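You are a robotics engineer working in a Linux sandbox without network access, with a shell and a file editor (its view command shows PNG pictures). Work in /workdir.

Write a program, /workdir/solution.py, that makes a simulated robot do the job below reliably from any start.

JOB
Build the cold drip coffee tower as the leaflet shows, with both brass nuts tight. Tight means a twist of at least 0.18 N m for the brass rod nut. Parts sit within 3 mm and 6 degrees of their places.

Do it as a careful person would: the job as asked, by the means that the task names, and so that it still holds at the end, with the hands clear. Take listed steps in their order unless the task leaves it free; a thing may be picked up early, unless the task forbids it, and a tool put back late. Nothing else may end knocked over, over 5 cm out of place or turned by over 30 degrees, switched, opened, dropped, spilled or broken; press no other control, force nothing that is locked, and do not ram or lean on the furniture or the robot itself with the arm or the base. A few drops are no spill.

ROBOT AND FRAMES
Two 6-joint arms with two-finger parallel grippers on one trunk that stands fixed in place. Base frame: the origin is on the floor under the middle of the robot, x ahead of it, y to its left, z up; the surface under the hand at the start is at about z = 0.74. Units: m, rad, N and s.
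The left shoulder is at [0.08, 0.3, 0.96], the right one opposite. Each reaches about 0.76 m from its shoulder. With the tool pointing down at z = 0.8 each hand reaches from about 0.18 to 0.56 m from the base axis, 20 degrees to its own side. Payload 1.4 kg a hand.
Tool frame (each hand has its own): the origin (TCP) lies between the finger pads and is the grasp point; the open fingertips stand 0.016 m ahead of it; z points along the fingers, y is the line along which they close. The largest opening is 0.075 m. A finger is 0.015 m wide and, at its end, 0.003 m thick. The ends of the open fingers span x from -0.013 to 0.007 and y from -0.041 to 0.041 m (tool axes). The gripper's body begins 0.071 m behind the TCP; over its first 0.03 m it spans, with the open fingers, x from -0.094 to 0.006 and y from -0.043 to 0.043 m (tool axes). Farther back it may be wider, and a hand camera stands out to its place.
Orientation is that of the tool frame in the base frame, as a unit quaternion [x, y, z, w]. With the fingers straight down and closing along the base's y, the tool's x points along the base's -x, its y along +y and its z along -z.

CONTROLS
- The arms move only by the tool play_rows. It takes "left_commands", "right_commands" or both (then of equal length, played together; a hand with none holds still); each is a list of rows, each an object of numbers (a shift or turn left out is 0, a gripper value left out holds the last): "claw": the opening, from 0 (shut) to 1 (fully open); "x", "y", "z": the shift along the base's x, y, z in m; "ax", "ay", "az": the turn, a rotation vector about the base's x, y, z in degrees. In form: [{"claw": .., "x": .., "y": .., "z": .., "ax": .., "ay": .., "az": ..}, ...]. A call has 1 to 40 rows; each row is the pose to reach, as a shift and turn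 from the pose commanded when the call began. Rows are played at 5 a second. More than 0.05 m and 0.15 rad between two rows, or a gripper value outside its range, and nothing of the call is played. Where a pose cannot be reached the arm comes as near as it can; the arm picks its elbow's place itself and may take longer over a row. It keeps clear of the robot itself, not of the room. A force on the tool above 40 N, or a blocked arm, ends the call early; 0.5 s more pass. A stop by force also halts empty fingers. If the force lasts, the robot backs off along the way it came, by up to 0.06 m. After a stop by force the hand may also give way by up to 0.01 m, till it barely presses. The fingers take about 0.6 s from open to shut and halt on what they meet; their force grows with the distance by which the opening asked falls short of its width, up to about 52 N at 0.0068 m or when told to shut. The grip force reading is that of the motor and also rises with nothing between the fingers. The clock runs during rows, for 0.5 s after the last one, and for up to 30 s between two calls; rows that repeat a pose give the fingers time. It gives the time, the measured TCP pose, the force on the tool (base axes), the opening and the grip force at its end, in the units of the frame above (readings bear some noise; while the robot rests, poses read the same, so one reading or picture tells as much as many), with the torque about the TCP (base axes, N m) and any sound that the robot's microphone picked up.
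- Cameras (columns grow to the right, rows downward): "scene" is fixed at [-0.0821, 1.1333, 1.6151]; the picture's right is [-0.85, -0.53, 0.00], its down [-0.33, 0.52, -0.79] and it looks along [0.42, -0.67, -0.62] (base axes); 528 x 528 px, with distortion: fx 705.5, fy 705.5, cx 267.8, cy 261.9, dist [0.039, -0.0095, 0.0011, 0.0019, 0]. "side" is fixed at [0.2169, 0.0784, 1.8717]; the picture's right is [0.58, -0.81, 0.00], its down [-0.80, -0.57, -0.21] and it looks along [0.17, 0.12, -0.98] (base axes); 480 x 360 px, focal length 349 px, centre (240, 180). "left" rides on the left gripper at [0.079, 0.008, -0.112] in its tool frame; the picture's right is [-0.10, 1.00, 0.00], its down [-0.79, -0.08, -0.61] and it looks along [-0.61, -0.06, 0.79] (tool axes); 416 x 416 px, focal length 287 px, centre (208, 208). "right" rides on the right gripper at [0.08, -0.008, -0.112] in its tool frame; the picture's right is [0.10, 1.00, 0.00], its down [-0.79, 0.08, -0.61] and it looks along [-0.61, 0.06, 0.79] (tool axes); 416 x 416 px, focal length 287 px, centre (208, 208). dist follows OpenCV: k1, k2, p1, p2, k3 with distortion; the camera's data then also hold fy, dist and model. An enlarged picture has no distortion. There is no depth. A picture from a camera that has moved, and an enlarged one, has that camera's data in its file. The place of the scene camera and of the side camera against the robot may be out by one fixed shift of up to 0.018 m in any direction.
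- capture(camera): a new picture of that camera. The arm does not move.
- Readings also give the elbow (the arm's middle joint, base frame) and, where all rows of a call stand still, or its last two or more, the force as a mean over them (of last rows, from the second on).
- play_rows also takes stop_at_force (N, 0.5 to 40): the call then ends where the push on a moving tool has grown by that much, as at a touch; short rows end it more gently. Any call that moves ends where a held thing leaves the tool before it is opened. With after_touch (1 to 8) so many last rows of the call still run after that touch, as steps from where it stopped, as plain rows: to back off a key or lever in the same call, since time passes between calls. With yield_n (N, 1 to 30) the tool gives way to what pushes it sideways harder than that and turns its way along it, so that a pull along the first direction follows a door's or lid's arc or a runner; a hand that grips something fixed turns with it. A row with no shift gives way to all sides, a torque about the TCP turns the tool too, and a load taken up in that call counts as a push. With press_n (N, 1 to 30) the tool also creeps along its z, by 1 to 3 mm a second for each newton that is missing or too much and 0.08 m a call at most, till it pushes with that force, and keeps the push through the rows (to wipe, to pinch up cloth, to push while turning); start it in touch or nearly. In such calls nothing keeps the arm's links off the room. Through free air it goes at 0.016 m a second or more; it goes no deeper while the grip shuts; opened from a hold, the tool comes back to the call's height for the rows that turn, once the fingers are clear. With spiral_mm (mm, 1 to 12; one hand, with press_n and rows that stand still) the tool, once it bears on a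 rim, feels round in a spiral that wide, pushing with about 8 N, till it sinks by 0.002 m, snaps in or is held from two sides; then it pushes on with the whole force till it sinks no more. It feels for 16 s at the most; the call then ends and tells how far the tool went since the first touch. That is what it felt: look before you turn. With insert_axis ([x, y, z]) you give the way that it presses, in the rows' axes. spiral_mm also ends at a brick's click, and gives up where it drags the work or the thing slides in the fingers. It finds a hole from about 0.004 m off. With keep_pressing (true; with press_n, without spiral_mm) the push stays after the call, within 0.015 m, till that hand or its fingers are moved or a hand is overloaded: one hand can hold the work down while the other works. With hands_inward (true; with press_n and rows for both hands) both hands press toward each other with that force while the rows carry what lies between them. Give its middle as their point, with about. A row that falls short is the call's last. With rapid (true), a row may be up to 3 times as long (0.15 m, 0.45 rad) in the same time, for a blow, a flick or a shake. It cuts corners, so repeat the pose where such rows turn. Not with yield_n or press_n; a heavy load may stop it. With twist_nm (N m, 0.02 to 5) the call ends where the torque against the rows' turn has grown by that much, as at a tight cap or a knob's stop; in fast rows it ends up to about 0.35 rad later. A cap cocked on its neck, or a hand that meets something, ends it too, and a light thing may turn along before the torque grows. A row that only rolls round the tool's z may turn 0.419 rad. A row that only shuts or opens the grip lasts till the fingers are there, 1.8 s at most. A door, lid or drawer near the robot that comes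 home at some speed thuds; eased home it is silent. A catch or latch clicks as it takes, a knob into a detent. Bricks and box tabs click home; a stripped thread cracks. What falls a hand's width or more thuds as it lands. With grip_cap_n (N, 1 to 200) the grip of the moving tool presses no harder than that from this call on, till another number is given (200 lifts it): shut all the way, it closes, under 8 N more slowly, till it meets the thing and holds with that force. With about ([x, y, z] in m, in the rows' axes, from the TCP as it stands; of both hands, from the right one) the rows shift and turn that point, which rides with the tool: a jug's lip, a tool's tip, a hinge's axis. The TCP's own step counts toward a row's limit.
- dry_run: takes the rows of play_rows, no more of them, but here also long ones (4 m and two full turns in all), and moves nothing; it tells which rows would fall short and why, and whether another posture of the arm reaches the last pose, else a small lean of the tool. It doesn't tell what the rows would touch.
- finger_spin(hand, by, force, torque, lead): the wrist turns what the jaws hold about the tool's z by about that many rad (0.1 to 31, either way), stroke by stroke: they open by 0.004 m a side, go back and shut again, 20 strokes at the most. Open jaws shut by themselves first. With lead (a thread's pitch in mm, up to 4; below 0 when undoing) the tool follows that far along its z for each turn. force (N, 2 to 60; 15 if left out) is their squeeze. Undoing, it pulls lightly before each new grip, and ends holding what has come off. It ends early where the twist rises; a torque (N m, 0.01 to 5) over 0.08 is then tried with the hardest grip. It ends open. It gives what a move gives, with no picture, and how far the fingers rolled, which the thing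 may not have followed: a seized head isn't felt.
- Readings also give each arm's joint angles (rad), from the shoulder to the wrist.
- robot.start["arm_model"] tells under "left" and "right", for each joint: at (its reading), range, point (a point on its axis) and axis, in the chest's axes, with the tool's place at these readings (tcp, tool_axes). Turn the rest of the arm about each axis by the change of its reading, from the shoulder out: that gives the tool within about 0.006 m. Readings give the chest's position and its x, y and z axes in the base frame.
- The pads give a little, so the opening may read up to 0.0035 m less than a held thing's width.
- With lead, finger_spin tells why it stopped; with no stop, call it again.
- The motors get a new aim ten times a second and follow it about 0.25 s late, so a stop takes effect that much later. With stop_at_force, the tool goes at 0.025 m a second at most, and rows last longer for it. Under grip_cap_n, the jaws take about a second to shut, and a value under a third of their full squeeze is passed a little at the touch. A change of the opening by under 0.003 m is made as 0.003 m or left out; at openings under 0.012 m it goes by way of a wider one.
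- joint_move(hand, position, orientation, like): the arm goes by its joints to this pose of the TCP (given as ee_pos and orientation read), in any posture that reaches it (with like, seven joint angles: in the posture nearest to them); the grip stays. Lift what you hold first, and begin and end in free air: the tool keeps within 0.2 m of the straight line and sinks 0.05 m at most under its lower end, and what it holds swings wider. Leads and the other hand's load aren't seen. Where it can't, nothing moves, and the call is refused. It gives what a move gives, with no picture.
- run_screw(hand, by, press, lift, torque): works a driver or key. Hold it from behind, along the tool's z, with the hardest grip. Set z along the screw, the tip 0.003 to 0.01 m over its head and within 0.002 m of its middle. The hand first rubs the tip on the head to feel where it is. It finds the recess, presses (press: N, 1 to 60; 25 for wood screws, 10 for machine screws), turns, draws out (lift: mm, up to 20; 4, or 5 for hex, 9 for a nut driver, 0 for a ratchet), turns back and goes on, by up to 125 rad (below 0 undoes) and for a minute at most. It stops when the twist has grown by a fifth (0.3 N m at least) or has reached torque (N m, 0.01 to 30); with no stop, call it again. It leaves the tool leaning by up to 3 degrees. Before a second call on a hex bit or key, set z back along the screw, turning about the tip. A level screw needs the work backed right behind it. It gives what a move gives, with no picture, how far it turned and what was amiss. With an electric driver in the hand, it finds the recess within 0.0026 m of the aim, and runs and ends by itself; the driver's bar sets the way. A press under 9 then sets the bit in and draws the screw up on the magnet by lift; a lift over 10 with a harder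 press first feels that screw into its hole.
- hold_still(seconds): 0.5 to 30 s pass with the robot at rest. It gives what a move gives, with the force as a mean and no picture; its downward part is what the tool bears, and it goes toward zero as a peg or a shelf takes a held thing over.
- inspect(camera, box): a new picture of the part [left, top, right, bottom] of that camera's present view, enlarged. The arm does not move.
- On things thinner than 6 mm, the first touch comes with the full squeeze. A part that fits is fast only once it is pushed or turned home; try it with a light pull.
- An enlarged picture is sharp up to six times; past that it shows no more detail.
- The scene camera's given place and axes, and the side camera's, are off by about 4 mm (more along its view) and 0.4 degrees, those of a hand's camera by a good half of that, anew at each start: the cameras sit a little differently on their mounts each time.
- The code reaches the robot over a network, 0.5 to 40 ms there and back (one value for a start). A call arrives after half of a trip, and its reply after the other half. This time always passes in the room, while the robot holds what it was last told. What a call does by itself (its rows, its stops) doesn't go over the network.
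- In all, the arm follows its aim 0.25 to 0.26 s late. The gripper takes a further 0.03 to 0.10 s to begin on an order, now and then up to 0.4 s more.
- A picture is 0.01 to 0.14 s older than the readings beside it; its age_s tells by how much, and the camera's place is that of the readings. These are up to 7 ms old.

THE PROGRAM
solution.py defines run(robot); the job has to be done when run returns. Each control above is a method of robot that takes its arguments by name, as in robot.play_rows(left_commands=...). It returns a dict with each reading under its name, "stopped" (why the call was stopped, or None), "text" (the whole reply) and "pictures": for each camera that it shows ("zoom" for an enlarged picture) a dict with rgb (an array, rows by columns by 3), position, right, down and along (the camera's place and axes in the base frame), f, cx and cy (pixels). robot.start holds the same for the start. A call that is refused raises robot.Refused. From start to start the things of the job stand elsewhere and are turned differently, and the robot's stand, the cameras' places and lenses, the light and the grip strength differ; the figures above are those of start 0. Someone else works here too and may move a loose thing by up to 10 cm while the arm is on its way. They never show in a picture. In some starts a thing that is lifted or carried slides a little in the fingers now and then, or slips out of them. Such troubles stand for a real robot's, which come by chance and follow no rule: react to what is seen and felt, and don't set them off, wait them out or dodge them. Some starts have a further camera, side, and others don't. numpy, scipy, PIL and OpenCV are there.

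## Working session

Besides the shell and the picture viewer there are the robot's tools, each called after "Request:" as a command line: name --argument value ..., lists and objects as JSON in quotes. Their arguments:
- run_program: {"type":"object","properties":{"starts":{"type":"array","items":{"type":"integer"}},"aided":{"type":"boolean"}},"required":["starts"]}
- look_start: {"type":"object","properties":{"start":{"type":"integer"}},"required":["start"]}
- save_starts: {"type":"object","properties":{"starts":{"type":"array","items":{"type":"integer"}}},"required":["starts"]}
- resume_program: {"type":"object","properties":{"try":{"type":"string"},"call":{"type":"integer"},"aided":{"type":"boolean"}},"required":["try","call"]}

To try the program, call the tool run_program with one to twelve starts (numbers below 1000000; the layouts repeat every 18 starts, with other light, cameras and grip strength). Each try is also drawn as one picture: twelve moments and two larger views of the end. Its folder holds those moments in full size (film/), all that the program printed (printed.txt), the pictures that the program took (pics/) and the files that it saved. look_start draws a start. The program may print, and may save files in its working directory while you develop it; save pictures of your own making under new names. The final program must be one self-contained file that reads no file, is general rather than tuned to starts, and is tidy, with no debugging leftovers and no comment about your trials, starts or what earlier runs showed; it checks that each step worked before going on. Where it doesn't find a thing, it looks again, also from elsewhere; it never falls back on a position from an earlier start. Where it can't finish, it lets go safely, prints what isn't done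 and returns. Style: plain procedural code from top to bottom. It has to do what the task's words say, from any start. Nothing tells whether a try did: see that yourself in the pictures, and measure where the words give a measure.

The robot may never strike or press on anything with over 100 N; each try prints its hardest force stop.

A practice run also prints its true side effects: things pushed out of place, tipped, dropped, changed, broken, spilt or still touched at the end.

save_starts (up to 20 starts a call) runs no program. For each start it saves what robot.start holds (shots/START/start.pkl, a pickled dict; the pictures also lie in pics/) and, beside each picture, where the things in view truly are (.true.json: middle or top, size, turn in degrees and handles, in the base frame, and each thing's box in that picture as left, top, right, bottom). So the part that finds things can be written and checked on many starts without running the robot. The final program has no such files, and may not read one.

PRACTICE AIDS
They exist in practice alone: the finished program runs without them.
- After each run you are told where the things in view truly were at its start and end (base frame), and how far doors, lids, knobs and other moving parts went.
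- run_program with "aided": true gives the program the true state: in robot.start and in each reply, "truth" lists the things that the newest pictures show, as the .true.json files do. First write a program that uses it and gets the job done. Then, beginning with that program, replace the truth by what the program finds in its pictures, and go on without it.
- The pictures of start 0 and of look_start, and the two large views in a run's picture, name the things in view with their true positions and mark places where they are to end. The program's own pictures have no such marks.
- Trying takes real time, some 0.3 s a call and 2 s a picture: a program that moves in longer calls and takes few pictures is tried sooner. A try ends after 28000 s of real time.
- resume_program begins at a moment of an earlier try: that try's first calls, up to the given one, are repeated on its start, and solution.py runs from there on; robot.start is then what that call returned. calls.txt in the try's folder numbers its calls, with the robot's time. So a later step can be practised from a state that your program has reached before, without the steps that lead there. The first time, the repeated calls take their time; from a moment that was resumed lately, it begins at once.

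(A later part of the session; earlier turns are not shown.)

```bash
cd /workdir && cat src/80_steps* 
```

```text
# ---------------------------------------------------------------- taking and placing

def holding(hand):
    """Tells whether the hand still has its part; if not, that part counts as lost."""
    arm = ARMS[hand]
    if arm["held"] and arm["opening"] < 0.35 * GRIPS[arm["held"]["kind"]][1] * MM:
        arm["held"].update(lost=True, fallen=True)
        arm["held"] = None
    return arm["held"] is not None


def reach_for(robot, hand, part, grasp):
    """Brings the hand down to a pose on a part, guided by its camera. Tells whether it got there,
    and by how much the hand truly stands off its reckoned place."""
    kind, expected, pad = part["kind"], part["T"], pose(np.eye(3), PAD)
    views = watch(robot, part, middle_of(part), 0.16)
    moved = notice_moves(views, expected[:3, 3])
    for height in (SHAPES[kind]["height"] - (GRIPS[kind][0] - 8) * MM, 0.0):
        if not refit(views, part, on_table(part, 5)):
            part["lost"] = True
        error = arm_error(views, hand, middle_of(part))
        target = shifted(part["T"] @ grasp, -error)
        if part.get("lost") or moved or np.linalg.norm(twist_between(expected, part["T"]) * [1, 1, 1, 0, 0, 0.1]) > 0.01:
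            return False, error
        if height:
            glide(robot, hand, shifted(target, UP * height))
            views = [take_view(robot, hand)]
    if not poise(robot, hand, pad, target @ pad, 5 * MM, 1.1 * MM):
        return False, error
    dip(robot, hand, PAD, apply(target, PAD)[2])
    return apply(tool_now(hand), PAD)[2] < apply(target, PAD)[2] + 3 * MM, error


def pick(robot, hand, part, grasp):
    """Takes a part up. Tells whether the hand then holds it."""
    arm, kind = ARMS[hand], part["kind"]
    over = shifted(part["T"] @ grasp, UP * hover_height(kind))
    if not travel(robot, hand, solve_joints(hand, over), wide_opening(kind)):
        return False
    there, error = reach_for(robot, hand, part, grasp)
    if there:
        set_opening(robot, hand, 0, GRIPS[kind][2])
        arm["held"], arm["grip"] = part, inverse(tool_now(hand)) @ shifted(part["T"], -error)
        arm["grip"][1, 3] = 0
    glide(robot, hand, shifted(tool_now(hand), UP * (over - tool_now(hand))[2, 3]), 0.01, free=False)
    return holding(hand)


def sight_load(robot, hand, centre, slide=0.2):
    """Measures how the held part lies against the things round centre. Tells from how many sides it was seen."""
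    arm = ARMS[hand]
    part = arm["held"]
    sides = examine(robot, part, centre, slide)[1]
    if sides:
        arm["grip"] = inverse(tool_now(hand)) @ part["T"]
    part["T"] = tool_now(hand) @ arm["grip"]
    return sides


def bring_observer(robot, hand, centre, attempt):
    """Has the idle hand's camera look at centre from the working hand's side."""
    sight = centre - lens_now(hand)["T"][:3, 3]
    aside, elevation = ((75, 25), (45, 20), (110, 35))[attempt % 3]
    look_at(robot, OTHER[hand], centre, np.arctan2(sight[1], sight[0]) + SIDE[hand] * aside * DEG, elevation * DEG)


def plan_placing(hand, place):
    """The easiest of the turns that the held part may have at its place, and how far over that it is let go."""
    part = ARMS[hand]["held"]
    turns = np.array([upright(0, 0, 0, yaw) for yaw in ((0, np.pi) if part["kind"] == "yoke" else HEADINGS)])
    tools = pose_of(place) @ turns @ inverse(ARMS[hand]["grip"])
    costs, drops = strain(hand, tools, place["drop"], place["over"] + 0.015, narrow_opening(part["kind"]), without(THINGS, part))
    costs = over_stroke(costs + slope_cost(tools), place["turn"])
    level, index = np.unravel_index(costs.argmin(), costs.shape)
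    return turns[index] if np.isfinite(costs.min()) else None, drops[level]


def line_up(robot, hand, place, turned, attempt):
    """Brings the held part just over the mouth of its fit, till it is seen to be on course.
    Later attempts aim a little aside. Returns the part's goal, or None."""
    arm = ARMS[hand]
    part = arm["held"]
    aside = 1.2 * MM * (attempt > 1) * turn(UP * 2.4 * attempt)[0]
    above = shifted(pose_of(place) @ turned, UP * (place["over"] + 0.02)) @ inverse(arm["grip"])
    if not (travel(robot, hand, solve_joints(hand, above)) and holding(hand)):
        return None
    centre = pose_of(place)[:3, 3] + UP * place["over"]
    vantages = [0, 1, 2] if "seat" in place else []
    if vantages and not can_see(OTHER[hand], part):
        bring_observer(robot, hand, centre, vantages.pop(0))
    for look in range(7):
        sides = sight_load(robot, hand, centre, 1.0 if attempt and not look else 0.2)
        while sides < 2 and vantages:
            bring_observer(robot, hand, centre, vantages.pop(0))
            sides = sight_load(robot, hand, centre)
        goal = shifted(pose_of(place) @ turned, aside)
        over, mouth = (shifted(goal, UP * place[level]) for level in ("over", "gate"))
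        miss = course(hand, arm["grip"], over)[1]
        if not (holding(hand) and (sides or "seat" not in place)) or np.linalg.norm(miss * [1, 1, 0, 0.1, 0.1, 0.1]) > 0.035:
            break
        miss *= [1, 1, 0, 0.012, 0.012, 0.06 * (part["kind"] == "yoke")]
        if look and np.linalg.norm(miss) < place["leeway"] * (0.9 + look / 8):
            ready = place["gate"] in (0, place["over"]) or poise(robot, hand, arm["grip"], mouth, 6 * MM, place["leeway"] / 2)
            return goal if ready and holding(hand) else None
        if not (poise(robot, hand, arm["grip"], over, 7 * MM, place["leeway"] / 2) and holding(hand)):
            break
    return None


def lower(robot, hand, goal, gate, drop):
    """Lowers the held part through the mouth of its fit, to the height drop over its goal.
    Tells whether it is there, or at least so deep in its fit that it can't miss its seat."""
    arm = ARMS[hand]
    part, grip = arm["held"], arm["grip"]
    foot, floor = grip[:3, 3], goal[2, 3] + drop
    if gate - drop > 7 * MM and not dip(robot, hand, foot, goal[2, 3] + gate - 7 * MM, 2.5 * MM):
        return False
    if part["kind"] in ("long", "short"):
        # In a light grip, a spindle follows its rod instead of binding on it.
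        set_opening(robot, hand, 0, 12)
    forget_friction(hand)
    stalls = 0
    while part["T"][2, 3] > floor + 12 * MM and stalls < 3 and holding(hand):
        z = max(part["T"][2, 3] - 0.03, floor + 5 * MM)
        glide(robot, hand, shifted(goal, UP * (z - goal[2, 3])) @ inverse(grip), 0.006, free=False)
        stalls += int((part["T"][2, 3] - z) / (7 * MM))
    if part["T"][2, 3] < floor + 15 * MM:
        dip(robot, hand, foot, floor, MM)
    return holding(hand) and part["T"][2, 3] < floor + np.clip(0.4 * (gate - drop), 2.5 * MM, 0.025)


def ease_off(robot, hand, opening):
    """Takes the strain out of the arm, and opens the hand."""
    play(robot, hand, [ARMS[hand]["gears"]])
    set_opening(robot, hand, opening)


def put(robot, hand, place):
    """Sets the held part into a place, lets go and draws the hand up. Tells whether it got that far."""
    arm = ARMS[hand]
    part = arm["held"]
    for attempt in range(5):
        rise = pose_of(place)[2, 3] + place["over"] + 0.015 - part["T"][2, 3]
        if rise > 0 and np.linalg.norm((pose_of(place) - part["T"])[:2, 3]) < 0.02:
            glide(robot, hand, shifted(tool_now(hand), UP * rise), 0.01, free=False)
        turned, drop = plan_placing(hand, place) if holding(hand) and attempt < 4 else (None, 0.0)
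        if turned is None:
            break
        goal = line_up(robot, hand, place, turned, attempt)
        if goal is not None and lower(robot, hand, goal, place["gate"], drop):
            if not place["turn"] or start_thread(robot, hand, place):
                arm["held"] = None
                part["lost"] = part["fallen"] = "seat" not in place and (drop > 5 * MM or lean_of(goal) > 1)
                ease_off(robot, hand, narrow_opening(part["kind"]))
                lift = min(place["over"] - drop, TABLE + ROD_TOP + 0.03 - tool_now(hand)[2, 3])
                glide(robot, hand, shifted(tool_now(hand), UP * max(hover_height(part["kind"]), lift)), 0.012)
                return True
    return False


def set_down(robot, hand):
    """Leaves the held part on a free spot of the table, upright if the grasp allows it.
    Tells whether the hand is then empty."""
    part = ARMS[hand]["held"]
    for lean, drop in ((0.0, 4.5 * MM), (0.0, 0.02), (np.pi / 2, 0.02), (np.pi, 0.02)):
        for T in free_spots(part, [hand])[:30]:
            if holding(hand):
                put(robot, hand, table_place(resting(part["kind"], *T[:2, 3], yaw_of(T), lean), drop))
    return not holding(hand)


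def lift_nearer(robot, hand, part):
    """Pinches a part as little short of its middle as need be, and stands it nearer. Tells whether there was a way to try."""
    kind, heading = part["kind"], bearing(hand, middle_of(part))
    height, width, _ = GRIPS[kind]
    for short in np.arange(2, 6 + width / 4, 2):
        spot = part["T"][:3, 3] + turn(UP * heading) @ [-short * MM, 0, (height + 5) * MM]
        tools = np.array([tool_pose(spot, heading, tilt * DEG) @ upright(*-PAD) for tilt in range(30, 90)])
        costs = strain(hand, tools, 0, hover_height(kind), wide_opening(kind), THINGS)[0][0]
        if np.isfinite(costs.min()):
            return not pick(robot, hand, part, inverse(part["T"]) @ tools[costs.argmin()]) or set_down(robot, hand)
    return False


def drag_nearer(robot, hand, part):
    """Drags a flat part toward the robot, with shut fingers in its hole. Tells whether there was a way to try."""
    heading = bearing(hand, middle_of(part))
    inward = -turn(UP * heading)[:, 0]
    spot = part["T"][:3, 3] + UP * (SHAPES[part["kind"]]["height"] + 5 * MM) + inward * 4 * MM
    tools = np.array([tool_pose(spot, heading + aside * DEG, tilt) @ upright(0, 0, 0, roll * DEG) @ upright(*-PAD)
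                      for tilt in TILTS[8:] for aside in (-12, 0, 12) for roll in range(-105, 106, 15)])
    pull = inward * np.clip(np.linalg.norm((part["T"] - ARMS[hand]["mount"])[:2, 3]) - 0.66, 0.03, 0.08)
    costs = sum(strain(hand, shifted(tools, pull * share), 0, 0.03, 0.0, without(THINGS, part))[0][0] for share in (0, 0.5, 1))
    tool = tools[costs.argmin()]
    if np.isfinite(costs.min()) and travel(robot, hand, solve_joints(hand, shifted(tool, UP * 0.03)), 0.0):
        if reach_for(robot, hand, part, inverse(part["T"]) @ tool)[0]:
            way = np.array([shifted(tool_now(hand), pull * share) for share in np.linspace(0, 1, 16)])
            follow(robot, hand, solve_joints(hand, way) + SHOULDER * 0.03, free=False)
            part["T"], part["lost"] = shifted(part["T"], pull), True
        glide(robot, hand, shifted(tool_now(hand), UP * 0.04), 0.01, free=False)
    return np.isfinite(costs.min())


def draw_nearer(robot, part):
    """Fetches a part that stands too far off for a proper grasp. Tells whether there was a way to try."""
    distance, hand = min((np.linalg.norm((part["T"] - ARMS[h]["mount"])[:2, 3]), h) for h in HANDS)
    fetch = drag_nearer if part["kind"] in ("lid", "yoke") else lift_nearer
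    return distance > 0.62 and park(robot, OTHER[hand], middle_of(part)[None]) and fetch(robot, hand, part)


def seated(robot, hand, part, place):
    """Looks at a part that a hand has let go, in doubt from other sides too. Tells whether it sits in its place."""
    for attempt in range(3):
        if attempt:
            bring_observer(robot, hand, middle_of(part), attempt)
        part["T"] = upright(*pose_of(place)[:3, 3], yaw_of(part["T"]))
        views, sides = examine(robot, part, middle_of(part), 0.6)
        ideal = dict(part, T=upright(*pose_of(place)[:3, 3], yaw_of(part["T"])))
        near = np.linalg.norm(middle_of(part) - middle_of(ideal)) < 2 * place["leeway"] and lean_of(part["T"]) < 4 * DEG
        shares = [support(views, thing, without(surroundings(), part))[0] for thing in (part, ideal)]
        if sides and (near or shares[1] > shares[0] - 0.08):
            part["lost"] = part["fallen"] = False
            return True
    part["lost"] = part["fallen"] = not sides
    return False
```

```bash
cd /workdir && cat src/70_grasp* src/90_run* src/85_nuts*
```

```text
# ---------------------------------------------------------------- choosing grasps

# For each kind: how high over its foot the fingertips end and how wide it is there (mm), and the squeeze (N).
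GRIPS = {"mat": (3.5, 58, 20), "beaker": (35, 56, 25), "long": (76, 26, 48), "short": (50, 26, 48),
         "yoke": (2, 68, 48), "cup": (30, 54, 25), "sieve": (32, 12, 25), "spreader": (5, 56, 25),
         "nut": (3, 26, 25), "flask": (50, 56, 25), "valve": (88, 12, 30), "lid": (5.5, 58, 25)}
TILTS = np.r_[-24:42:7, 44:86:4] * DEG
HEADINGS = np.arange(0, 360, 6) * DEG


def grasps(kind, tilts=TILTS):
    """Tool poses in a part's own frame, by tilt and heading."""
    heights = (GRIPS[kind][0] + 5 * (np.cos(tilts) + np.abs(np.sin(tilts)))) * MM
    return np.array([[tool_pose(UP * height, heading, tilt) @ pose(np.eye(3), -PAD) for heading in HEADINGS]
                     for height, tilt in zip(heights, tilts)])


def wide_opening(kind):
    return min(FULL_OPENING, (GRIPS[kind][1] + 20) * MM)


def narrow_opening(kind):
    return min(FULL_OPENING, (GRIPS[kind][1] + 10) * MM)


def strain(hand, tools, drop, lift, opening, things):
    """How awkward it is to bring the tool down from lift over each pose, to it or to a height of up
    to drop over it; infinite where it can't be done. Returns the costs for some such heights, and these."""
    ends = np.linspace(drop, 0, 4 if drop else 1)
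    room, free, elbow, costs = np.inf, 0.04, np.inf, []
    for z in np.r_[np.linspace(lift, drop + 0.012, 3), ends]:
        links = solve_joints(hand, shifted(tools, UP * z))
        room, elbow = np.minimum(room, joint_room(hand, links)), np.minimum(elbow, links[..., 2])
        free = np.where(room > 0.03, free, 0.0)
        free[free > MM] = np.minimum(free[free > MM], clearance(hand, links[free > MM], opening, things))
        cost = 0.1 / room.clip(0.03) + 4 * MM / free.clip(MM)
        cost += 11 * (0.95 - elbow).clip(0) ** 2 + 25 * (STEADY_ELBOW - elbow).clip(0)
        costs.append(np.where(free > MM, cost + links[..., 4:] ** 2 @ [1, 0.15] + 4 * np.sqrt(z) + 80 * z, np.inf))
    return np.array(costs[3:]), ends


def strain_at(hand, part, T, drop, lift, opening):
    things = without(THINGS, part) + [dict(part, T=T)]
    costs = strain(hand, T @ grasps(part["kind"]), drop, lift, opening, things)[0]
    return costs.min(0) + 0.5 * (TILTS[:, None] - 0.3) ** 2


def taking_strain(hand, part, T):
    """The strain of each grasp on a part that stands at T; grasps like those that failed cost more."""
    kind = part["kind"]
    alike = [np.linalg.norm((T @ grasps(kind) - tool) * [1, 1, 1, 10], axis=(2, 3)) < 0.6 for tool in part.get("failed", [])]
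    return strain_at(hand, part, T, 0, hover_height(kind), wide_opening(kind)) + 2 * sum(alike)


def over_stroke(costs, angle):
    """For each heading, the worst cost along a clockwise turn by this angle."""
    return np.max([np.roll(costs, k, -1) for k in range(round(angle / HEADINGS[1]) + 1)], 0)


def best_grasp(kind, taking, leaving):
    """The cost and index of the best grasp for both ends of a move. Only the yoke's heading carries over."""
    if kind == "yoke":
        total = taking + np.minimum(leaving, np.roll(leaving, len(HEADINGS) // 2, 1))
    else:
        total = taking + leaving.min(1, keepdims=True)
    return total.min(), np.unravel_index(total.argmin(), total.shape)


def hover_height(kind):
    return max(0.04, SHAPES[kind]["height"] - GRIPS[kind][0] * MM + 0.02)


def free_spots(part, hands):
    """Poses on the table, in front of the base and beside it, where the part would stand well clear of all else;
    those that are handiest for the hands come first."""
    base, form = the("base")["T"][:3, 3], SHAPES[part["kind"]]
    spots = np.array([upright(base[0] + x, base[1] + y, TABLE, RANDOM.uniform(0, 2 * np.pi))
                      for x in np.arange(form["radius"] - 0.215, 0.13, 0.035) for y in np.arange(-0.45, 0.46, 0.035)
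                      if x < -0.1 or abs(y) > 0.2])
    spots = spots[room_around(apply_each(spots, form["points"][::7]), 0.0, without(surroundings(), part)) > 0.03]
    reaches = np.array([np.linalg.norm((spots - ARMS[hand]["mount"])[:, :2, 3], axis=1) for hand in hands])
    return spots[np.argsort(np.abs(reaches - 0.42).max(0) + RANDOM.uniform(0, 0.1, len(spots)))]


def plan_move(part, place):
    """The hand and grasp with which to take a part, and where to bring it: to its place if one grasp
    serves both ends, else to a spot on the table where it can be taken anew. None if there is no way."""
    kind = part["kind"]
    taking = {hand: taking_strain(hand, part, part["T"]) for hand in HANDS}
    leaving = {hand: over_stroke(strain_at(hand, part, pose_of(place), place["drop"], place["over"] + 0.02,
                                           narrow_opening(kind)), place["turn"]) for hand in HANDS}
    takers, leavers = ([hand for hand in HANDS if np.isfinite(costs[hand].min())] for costs in (taking, leaving))
    if not (takers and leavers):
        return None
    cost, index, hand = min(best_grasp(kind, taking[hand], leaving[hand]) + (hand,) for hand in HANDS)
    plans = [(cost, hand, grasps(kind)[index], place)]
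    if cost > 2.5 + sum(min(costs[hand].min() for hand in HANDS) for costs in (taking, leaving)):
        for T in free_spots(part, [min(HANDS, key=lambda h: costs[h].min()) for costs in (taking, leaving)])[:20]:
            between = {hand: taking_strain(hand, part, T) for hand in {*takers, *leavers}}
            cost, index, hand = min(best_grasp(kind, taking[hand], between[hand]) + (hand,) for hand in takers)
            cost += min(best_grasp(kind, between[h], leaving[h])[0] for h in leavers)
            if np.isfinite(cost):
                plans.append((cost + 1.5, hand, grasps(kind)[index], table_place(T)))
            if len(plans) == 5:
                break
    cost, *plan = min(plans, key=lambda plan: plan[0])
    return plan if np.isfinite(cost) else None


def slope_cost(tools):
    """Fingers that close on a sloping line would catch under a round part."""
    return 40 * tools[..., 2, 1] ** 2


def plan_righting(part):
    """The hand and grasp with which to take a toppled part, and a place on the table where it is let go:
    upright if that can be done, else on its side, or tipped so far that it sinks onto its foot. None if there is no way."""
    kind = part["kind"]
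    lift, opening, tools = hover_height(kind), wide_opening(kind), grasps(kind, np.arange(-148, 149, 4) * DEG)
    takes = part["T"] @ tools
    takes[..., 2, 3] += (TABLE + 9 * MM - apply_each(takes, PAD[None])[..., 0, 2]).clip(0)
    taking = {hand: strain(hand, takes, 0, lift, opening, THINGS)[0][0] + slope_cost(takes) for hand in HANDS}
    for lean, drop in ((0, 4.5 * MM), (TOPPLED[kind][0], 4.5 * MM) if kind in TOPPLED else (65, 0.03)):
        plans = [(np.inf,)]
        for hand in [hand for hand in HANDS if np.isfinite(taking[hand].min())]:
            rows = np.isfinite(taking[hand].min(1))
            for spot in free_spots(part, [hand])[:6]:
                poses = np.array([resting(kind, *spot[:2, 3], yaw, lean * DEG) @ upright(0, 0, 0, spin)
                                  for yaw in HEADINGS for spin in (0, np.pi)])
                leaving = strain(hand, poses @ tools[rows, :1], drop, lift + drop, opening, without(THINGS, part))[0].min(0)
                # With its foot away from the robot, a lying part is easiest to stand up.
                leaving += 2 * poses[:, :3, 2] @ turn(UP * bearing(hand, spot[:3, 3]))[:, 0] * (kind in TOPPLED)
                cost, index = best_grasp(kind, taking[hand][rows], leaving)
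                plans.append((cost, hand, inverse(part["T"]) @ takes[rows][index],
                              table_place(poses[leaving[index[0]].argmin()], drop)))
        cost, *plan = min(plans, key=lambda plan: plan[0])
        if np.isfinite(cost):
            return plan
    return None


def table_place(T, drop=4.5 * MM):
    return {"T": T, "gate": 0.0, "over": drop + 0.01, "drop": drop, "turn": 0.0, "leeway": 6 * MM}


def pose_of(place):
    """A place on the tower goes with the part that it lies on."""
    return place["on"]["T"] @ inverse(place["on"]["seat"]) @ place["seat"] if "seat" in place else place["T"]


# ---------------------------------------------------------------- the job

# The leaflet's steps: the kind of part, what it fits on, its place along the base, and three heights of its
# foot (mm): when seated, where it has to find its way into its fit, and where it clears what is already there.
STEPS = (("mat", "base", 0, 20, 24, 24),
         ("beaker", "base", 0, 29, 29, 29),
         ("long", "base", 1, 20, 200, 200),
         ("long", "base", -1, 20, 200, 200),
         ("yoke", "base", 0, 108, 200, 200),
         ("cup", "yoke", 0, 102, 118, 118),
         ("sieve", "cup", 0, 105.5, 121, 158),
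         ("spreader", "cup", 0, 152, 158, 158),
         ("short", "base", 1, 118, 200, 200),
         ("short", "base", -1, 118, 200, 200),
         ("yoke", "base", 0, 180, 200, 200),
         ("nut", "base", 1, 197.5, 200, 200),
         ("nut", "base", -1, 197.5, 200, 200),
         ("flask", "yoke", 0, 174, 190, 190),
         ("valve", "flask", 0, 177, 193, 260),
         ("lid", "flask", 0, 254, 260, 281))


def tower_place(kind, host, side, seat, gate, over):
    return {"on": max((thing for thing in THINGS if thing["kind"] == host), key=lambda thing: thing["T"][2, 3]),
            "seat": upright(side * ROD_X, 0, seat * MM), "gate": (gate - seat) * MM, "over": (over - seat) * MM,
            "drop": np.clip(gate - seat - 8, 4.5, 30) * MM * (kind != "nut"), "turn": FIRST_TURN * (kind == "nut"),
            "leeway": MM}


def bring(robot, part, place):
    """Brings a part to a place, with detours and new tries as needed. Tells whether it is seen to sit there."""
    for _ in range(14):
        if not recover(robot, part):
            break
        plan = plan_move(part, place) if lean_of(part["T"]) < 1 else plan_righting(part)
        if plan is None:
            if lean_of(part["T"]) < 1 and not draw_nearer(robot, part):
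                break
            continue
        hand, grasp, target = plan
        park(robot, OTHER[hand], np.array([middle_of(part), pose_of(target)[:3, 3]]))
        tool = part["T"] @ grasp
        if not pick(robot, hand, part, grasp):
            part.setdefault("failed", []).append(tool)
        elif not put(robot, hand, target) and holding(hand):
            if not set_down(robot, hand):
                break
        elif target is place and np.linalg.norm((pose_of(place) - part["T"])[:2, 3]) < 0.03:
            if seated(robot, hand, part, place):
                return True
    return False


def clear_the_site(robot):
    """Moves parts aside that the growing tower would hem in."""
    base, built = the("base")["T"], []
    for kind, _, side, seat, *_ in STEPS:
        for part in [t for t in loose_parts() if t["kind"] == kind and np.linalg.norm((t["T"] - base)[:2, 3]) < 0.25]:
            THINGS.extend(built)
            later = min(taking_strain(hand, part, part["T"]).min() for hand in HANDS)
            THINGS[:] = without(THINGS, *built)
            if later > 4:
                now, hand = min((taking_strain(hand, part, part["T"]).min(), hand) for hand in HANDS)
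                if now < later - 1:
                    bring(robot, part, table_place(free_spots(part, [hand])[0]))
        built.append({"kind": kind, "T": base @ upright(side * ROD_X, 0, seat * MM)})


def do_step(robot, kind, host, side, *heights):
    """Adds one part to the tower. Tells whether it is seen to sit there, and if it is a nut, whether it is tight."""
    place = tower_place(kind, host, side, *heights)
    part = max((thing for thing in loose_parts() if thing["kind"] == kind),
               key=lambda thing: side * apply(inverse(pose_of(place)), thing["T"][:3, 3])[0])
    for _ in range(4):
        if "seat" not in part:
            if not bring(robot, part, place):
                break
            part["seat"], part["T"] = place["seat"], pose_of(place)
        if kind != "nut" or tighten(robot, part):
            return True
    return False


def run(robot):
    if not survey(robot):
        print("Nothing built. Not found:", ", ".join(missing_kinds()))
        return
    clear_the_site(robot)
    for number, step in enumerate(STEPS):
        if not do_step(robot, *step):
            print("Not done:", ", ".join(kind for kind, *_ in STEPS[number:]))
            break
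    for hand in HANDS:
        park(robot, hand)
# ---------------------------------------------------------------- the nuts

PITCH = 1.25 * MM
NUT_HOME = 190 * MM
FIRST_TURN = 48 * DEG
STIFFNESS = np.array([45, 80, 100, 15, 5, 6])
LAG_SCATTER = np.array([5, 8, 12, 12, 5, 4]) * 1e-3
# Well over the 0.18 N m asked for, and short of the twist that would turn the tower on the table.
TIGHT = 0.26


def swivel(robot, hand, centre, tool, start, end, free=False):
    """Swings a tool pose round the upright axis through centre, from one angle to another.
    Returns the clockwise twist that the hand then exerts: the mean of its reading and what its joints' lag tells."""
    angles = np.linspace(start, end, int(abs(end - start) / 0.1) + 2)[1:]
    path = solve_joints(hand, np.array([upright(*centre, a) @ upright(*-centre) @ tool for a in angles]))
    forget_friction(hand)
    if not follow(robot, hand, path, free=free):
        return 0.0
    J = jacobian(frames_at(hand, links_now(hand)), centre)[[0, 1, 2, 5]] / (STIFFNESS * LAG_SCATTER)
    load = np.linalg.lstsq(J.T, (links_now(hand) - path[-1]) / LAG_SCATTER, rcond=None)[0]
    return (load[3] + ARMS[hand]["torque"][2]) / 2


def start_thread(robot, hand, place):
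    """Gives the held nut its first turn, if it is seen to sit on the rod's tip."""
    nut = ARMS[hand]["held"]
    if not sight_load(robot, hand, middle_of(nut)) or np.linalg.norm((nut["T"] - pose_of(place))[:3, 3]) > 2 * MM:
        return False
    swivel(robot, hand, middle_of(nut), shifted(tool_now(hand), -1.5 * MM * UP), 0, -place["turn"])
    return True


def plan_strokes(nut):
    """The hand, first grasp and angle of the longest clockwise stroke that can be made with ease."""
    costs = {hand: strain_at(hand, nut, nut["T"], 0, 0.025, wide_opening("nut")) + TILTS[:, None] ** 2 for hand in HANDS}
    plans = []
    for hand in HANDS:
        for angle in np.array([120, 96, 72, 48, 30]) * DEG:
            total = over_stroke(costs[hand], angle) + 3 / angle
            plans.append((total.min(), hand, grasps("nut").reshape(-1, 4, 4)[total.argmin()], angle))
    cost, *plan = min(plans, key=lambda plan: plan[0])
    return plan if np.isfinite(cost) else None


def stroke(robot, hand, centre, tool, angle, longest, twists):
    """Turns the gripped nut by up to the angle, in steps that shorten as its twist grows over that of the
    first steps, till it is tight or the fingers begin to roll off it. Notes each step's twist.
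    Returns the angle turned and the most that the twist grew."""
    turned = grown = peak = 0.0
    while turned < angle - DEG and ARMS[hand]["opening"] > 0.02 and grown < TIGHT and (peak < 0.15 or grown > peak - 0.03):
        step = min(longest if grown < 0.05 else max(TIGHT + 0.04 - grown, 3 * DEG), angle - turned)
        twists.append(swivel(robot, hand, centre, tool, -turned, -turned - step))
        turned += step
        grown = twists[-1] - np.clip(np.median(twists[:24]), 0.03, 0.08)
        peak = max(peak, grown)
    return turned, peak


def tighten(robot, nut):
    """Runs a nut down its rod stroke by stroke. Tells whether it ended tight and is seen to be home."""
    plan = plan_strokes(nut)
    if plan is None:
        return False
    hand, grasp, angle = plan
    opening, twists, peaks, tight = wide_opening("nut"), [], np.zeros(5), False
    park(robot, OTHER[hand], middle_of(nut)[None])
    if not travel(robot, hand, solve_joints(hand, shifted(nut["T"] @ grasp, UP * 0.025)), opening):
        return False
    for count in range(int(9 * 2 * np.pi / angle)):
        if count % 4 == 0:
            views = watch(robot, nut, middle_of(nut), 0.11)
            refit(views, nut, loosen(nut, 0.5), 0.6)
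            error = arm_error(views, hand, middle_of(nut))
        nut["T"] = the("base")["T"] @ nut["seat"]
        centre, tool = middle_of(nut) - error, shifted(nut["T"] @ grasp, -error)
        for _ in range(3):
            if np.linalg.norm(apply(tool_now(hand), PAD) - apply(tool, PAD)) > 2.5 * MM:
                glide(robot, hand, tool)
        far = nut["seat"][2, 3] > NUT_HOME + 1.2 * PITCH
        set_opening(robot, hand, 0, 36 if far else 200)
        turned, peak = stroke(robot, hand, centre, tool, angle, angle if far else 18 * DEG, twists)
        peaks = np.r_[peaks[1:], peak]
        # Weak fingers roll off the nut again and again, a little short of the twist aimed at.
        tight = peaks[-2:].min() > TIGHT or np.median(peaks) > 0.8 * TIGHT
        nut["seat"] = upright(*nut["seat"][:2, 3], max(NUT_HOME, nut["seat"][2, 3] - PITCH * turned / (2 * np.pi)))
        ease_off(robot, hand, opening)
        if tight or not turned or peaks.min() > 0.15:
            break
        swivel(robot, hand, centre, tool, -turned, 0, free=True)
    glide(robot, hand, shifted(tool_now(hand), UP * 0.025))
    home = {"on": the("base"), "seat": upright(*nut.pop("seat")[:2, 3], NUT_HOME), "leeway": MM}
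    if seated(robot, hand, nut, home):
        nut["seat"] = home["seat"]
    return tight and "seat" in nut
```

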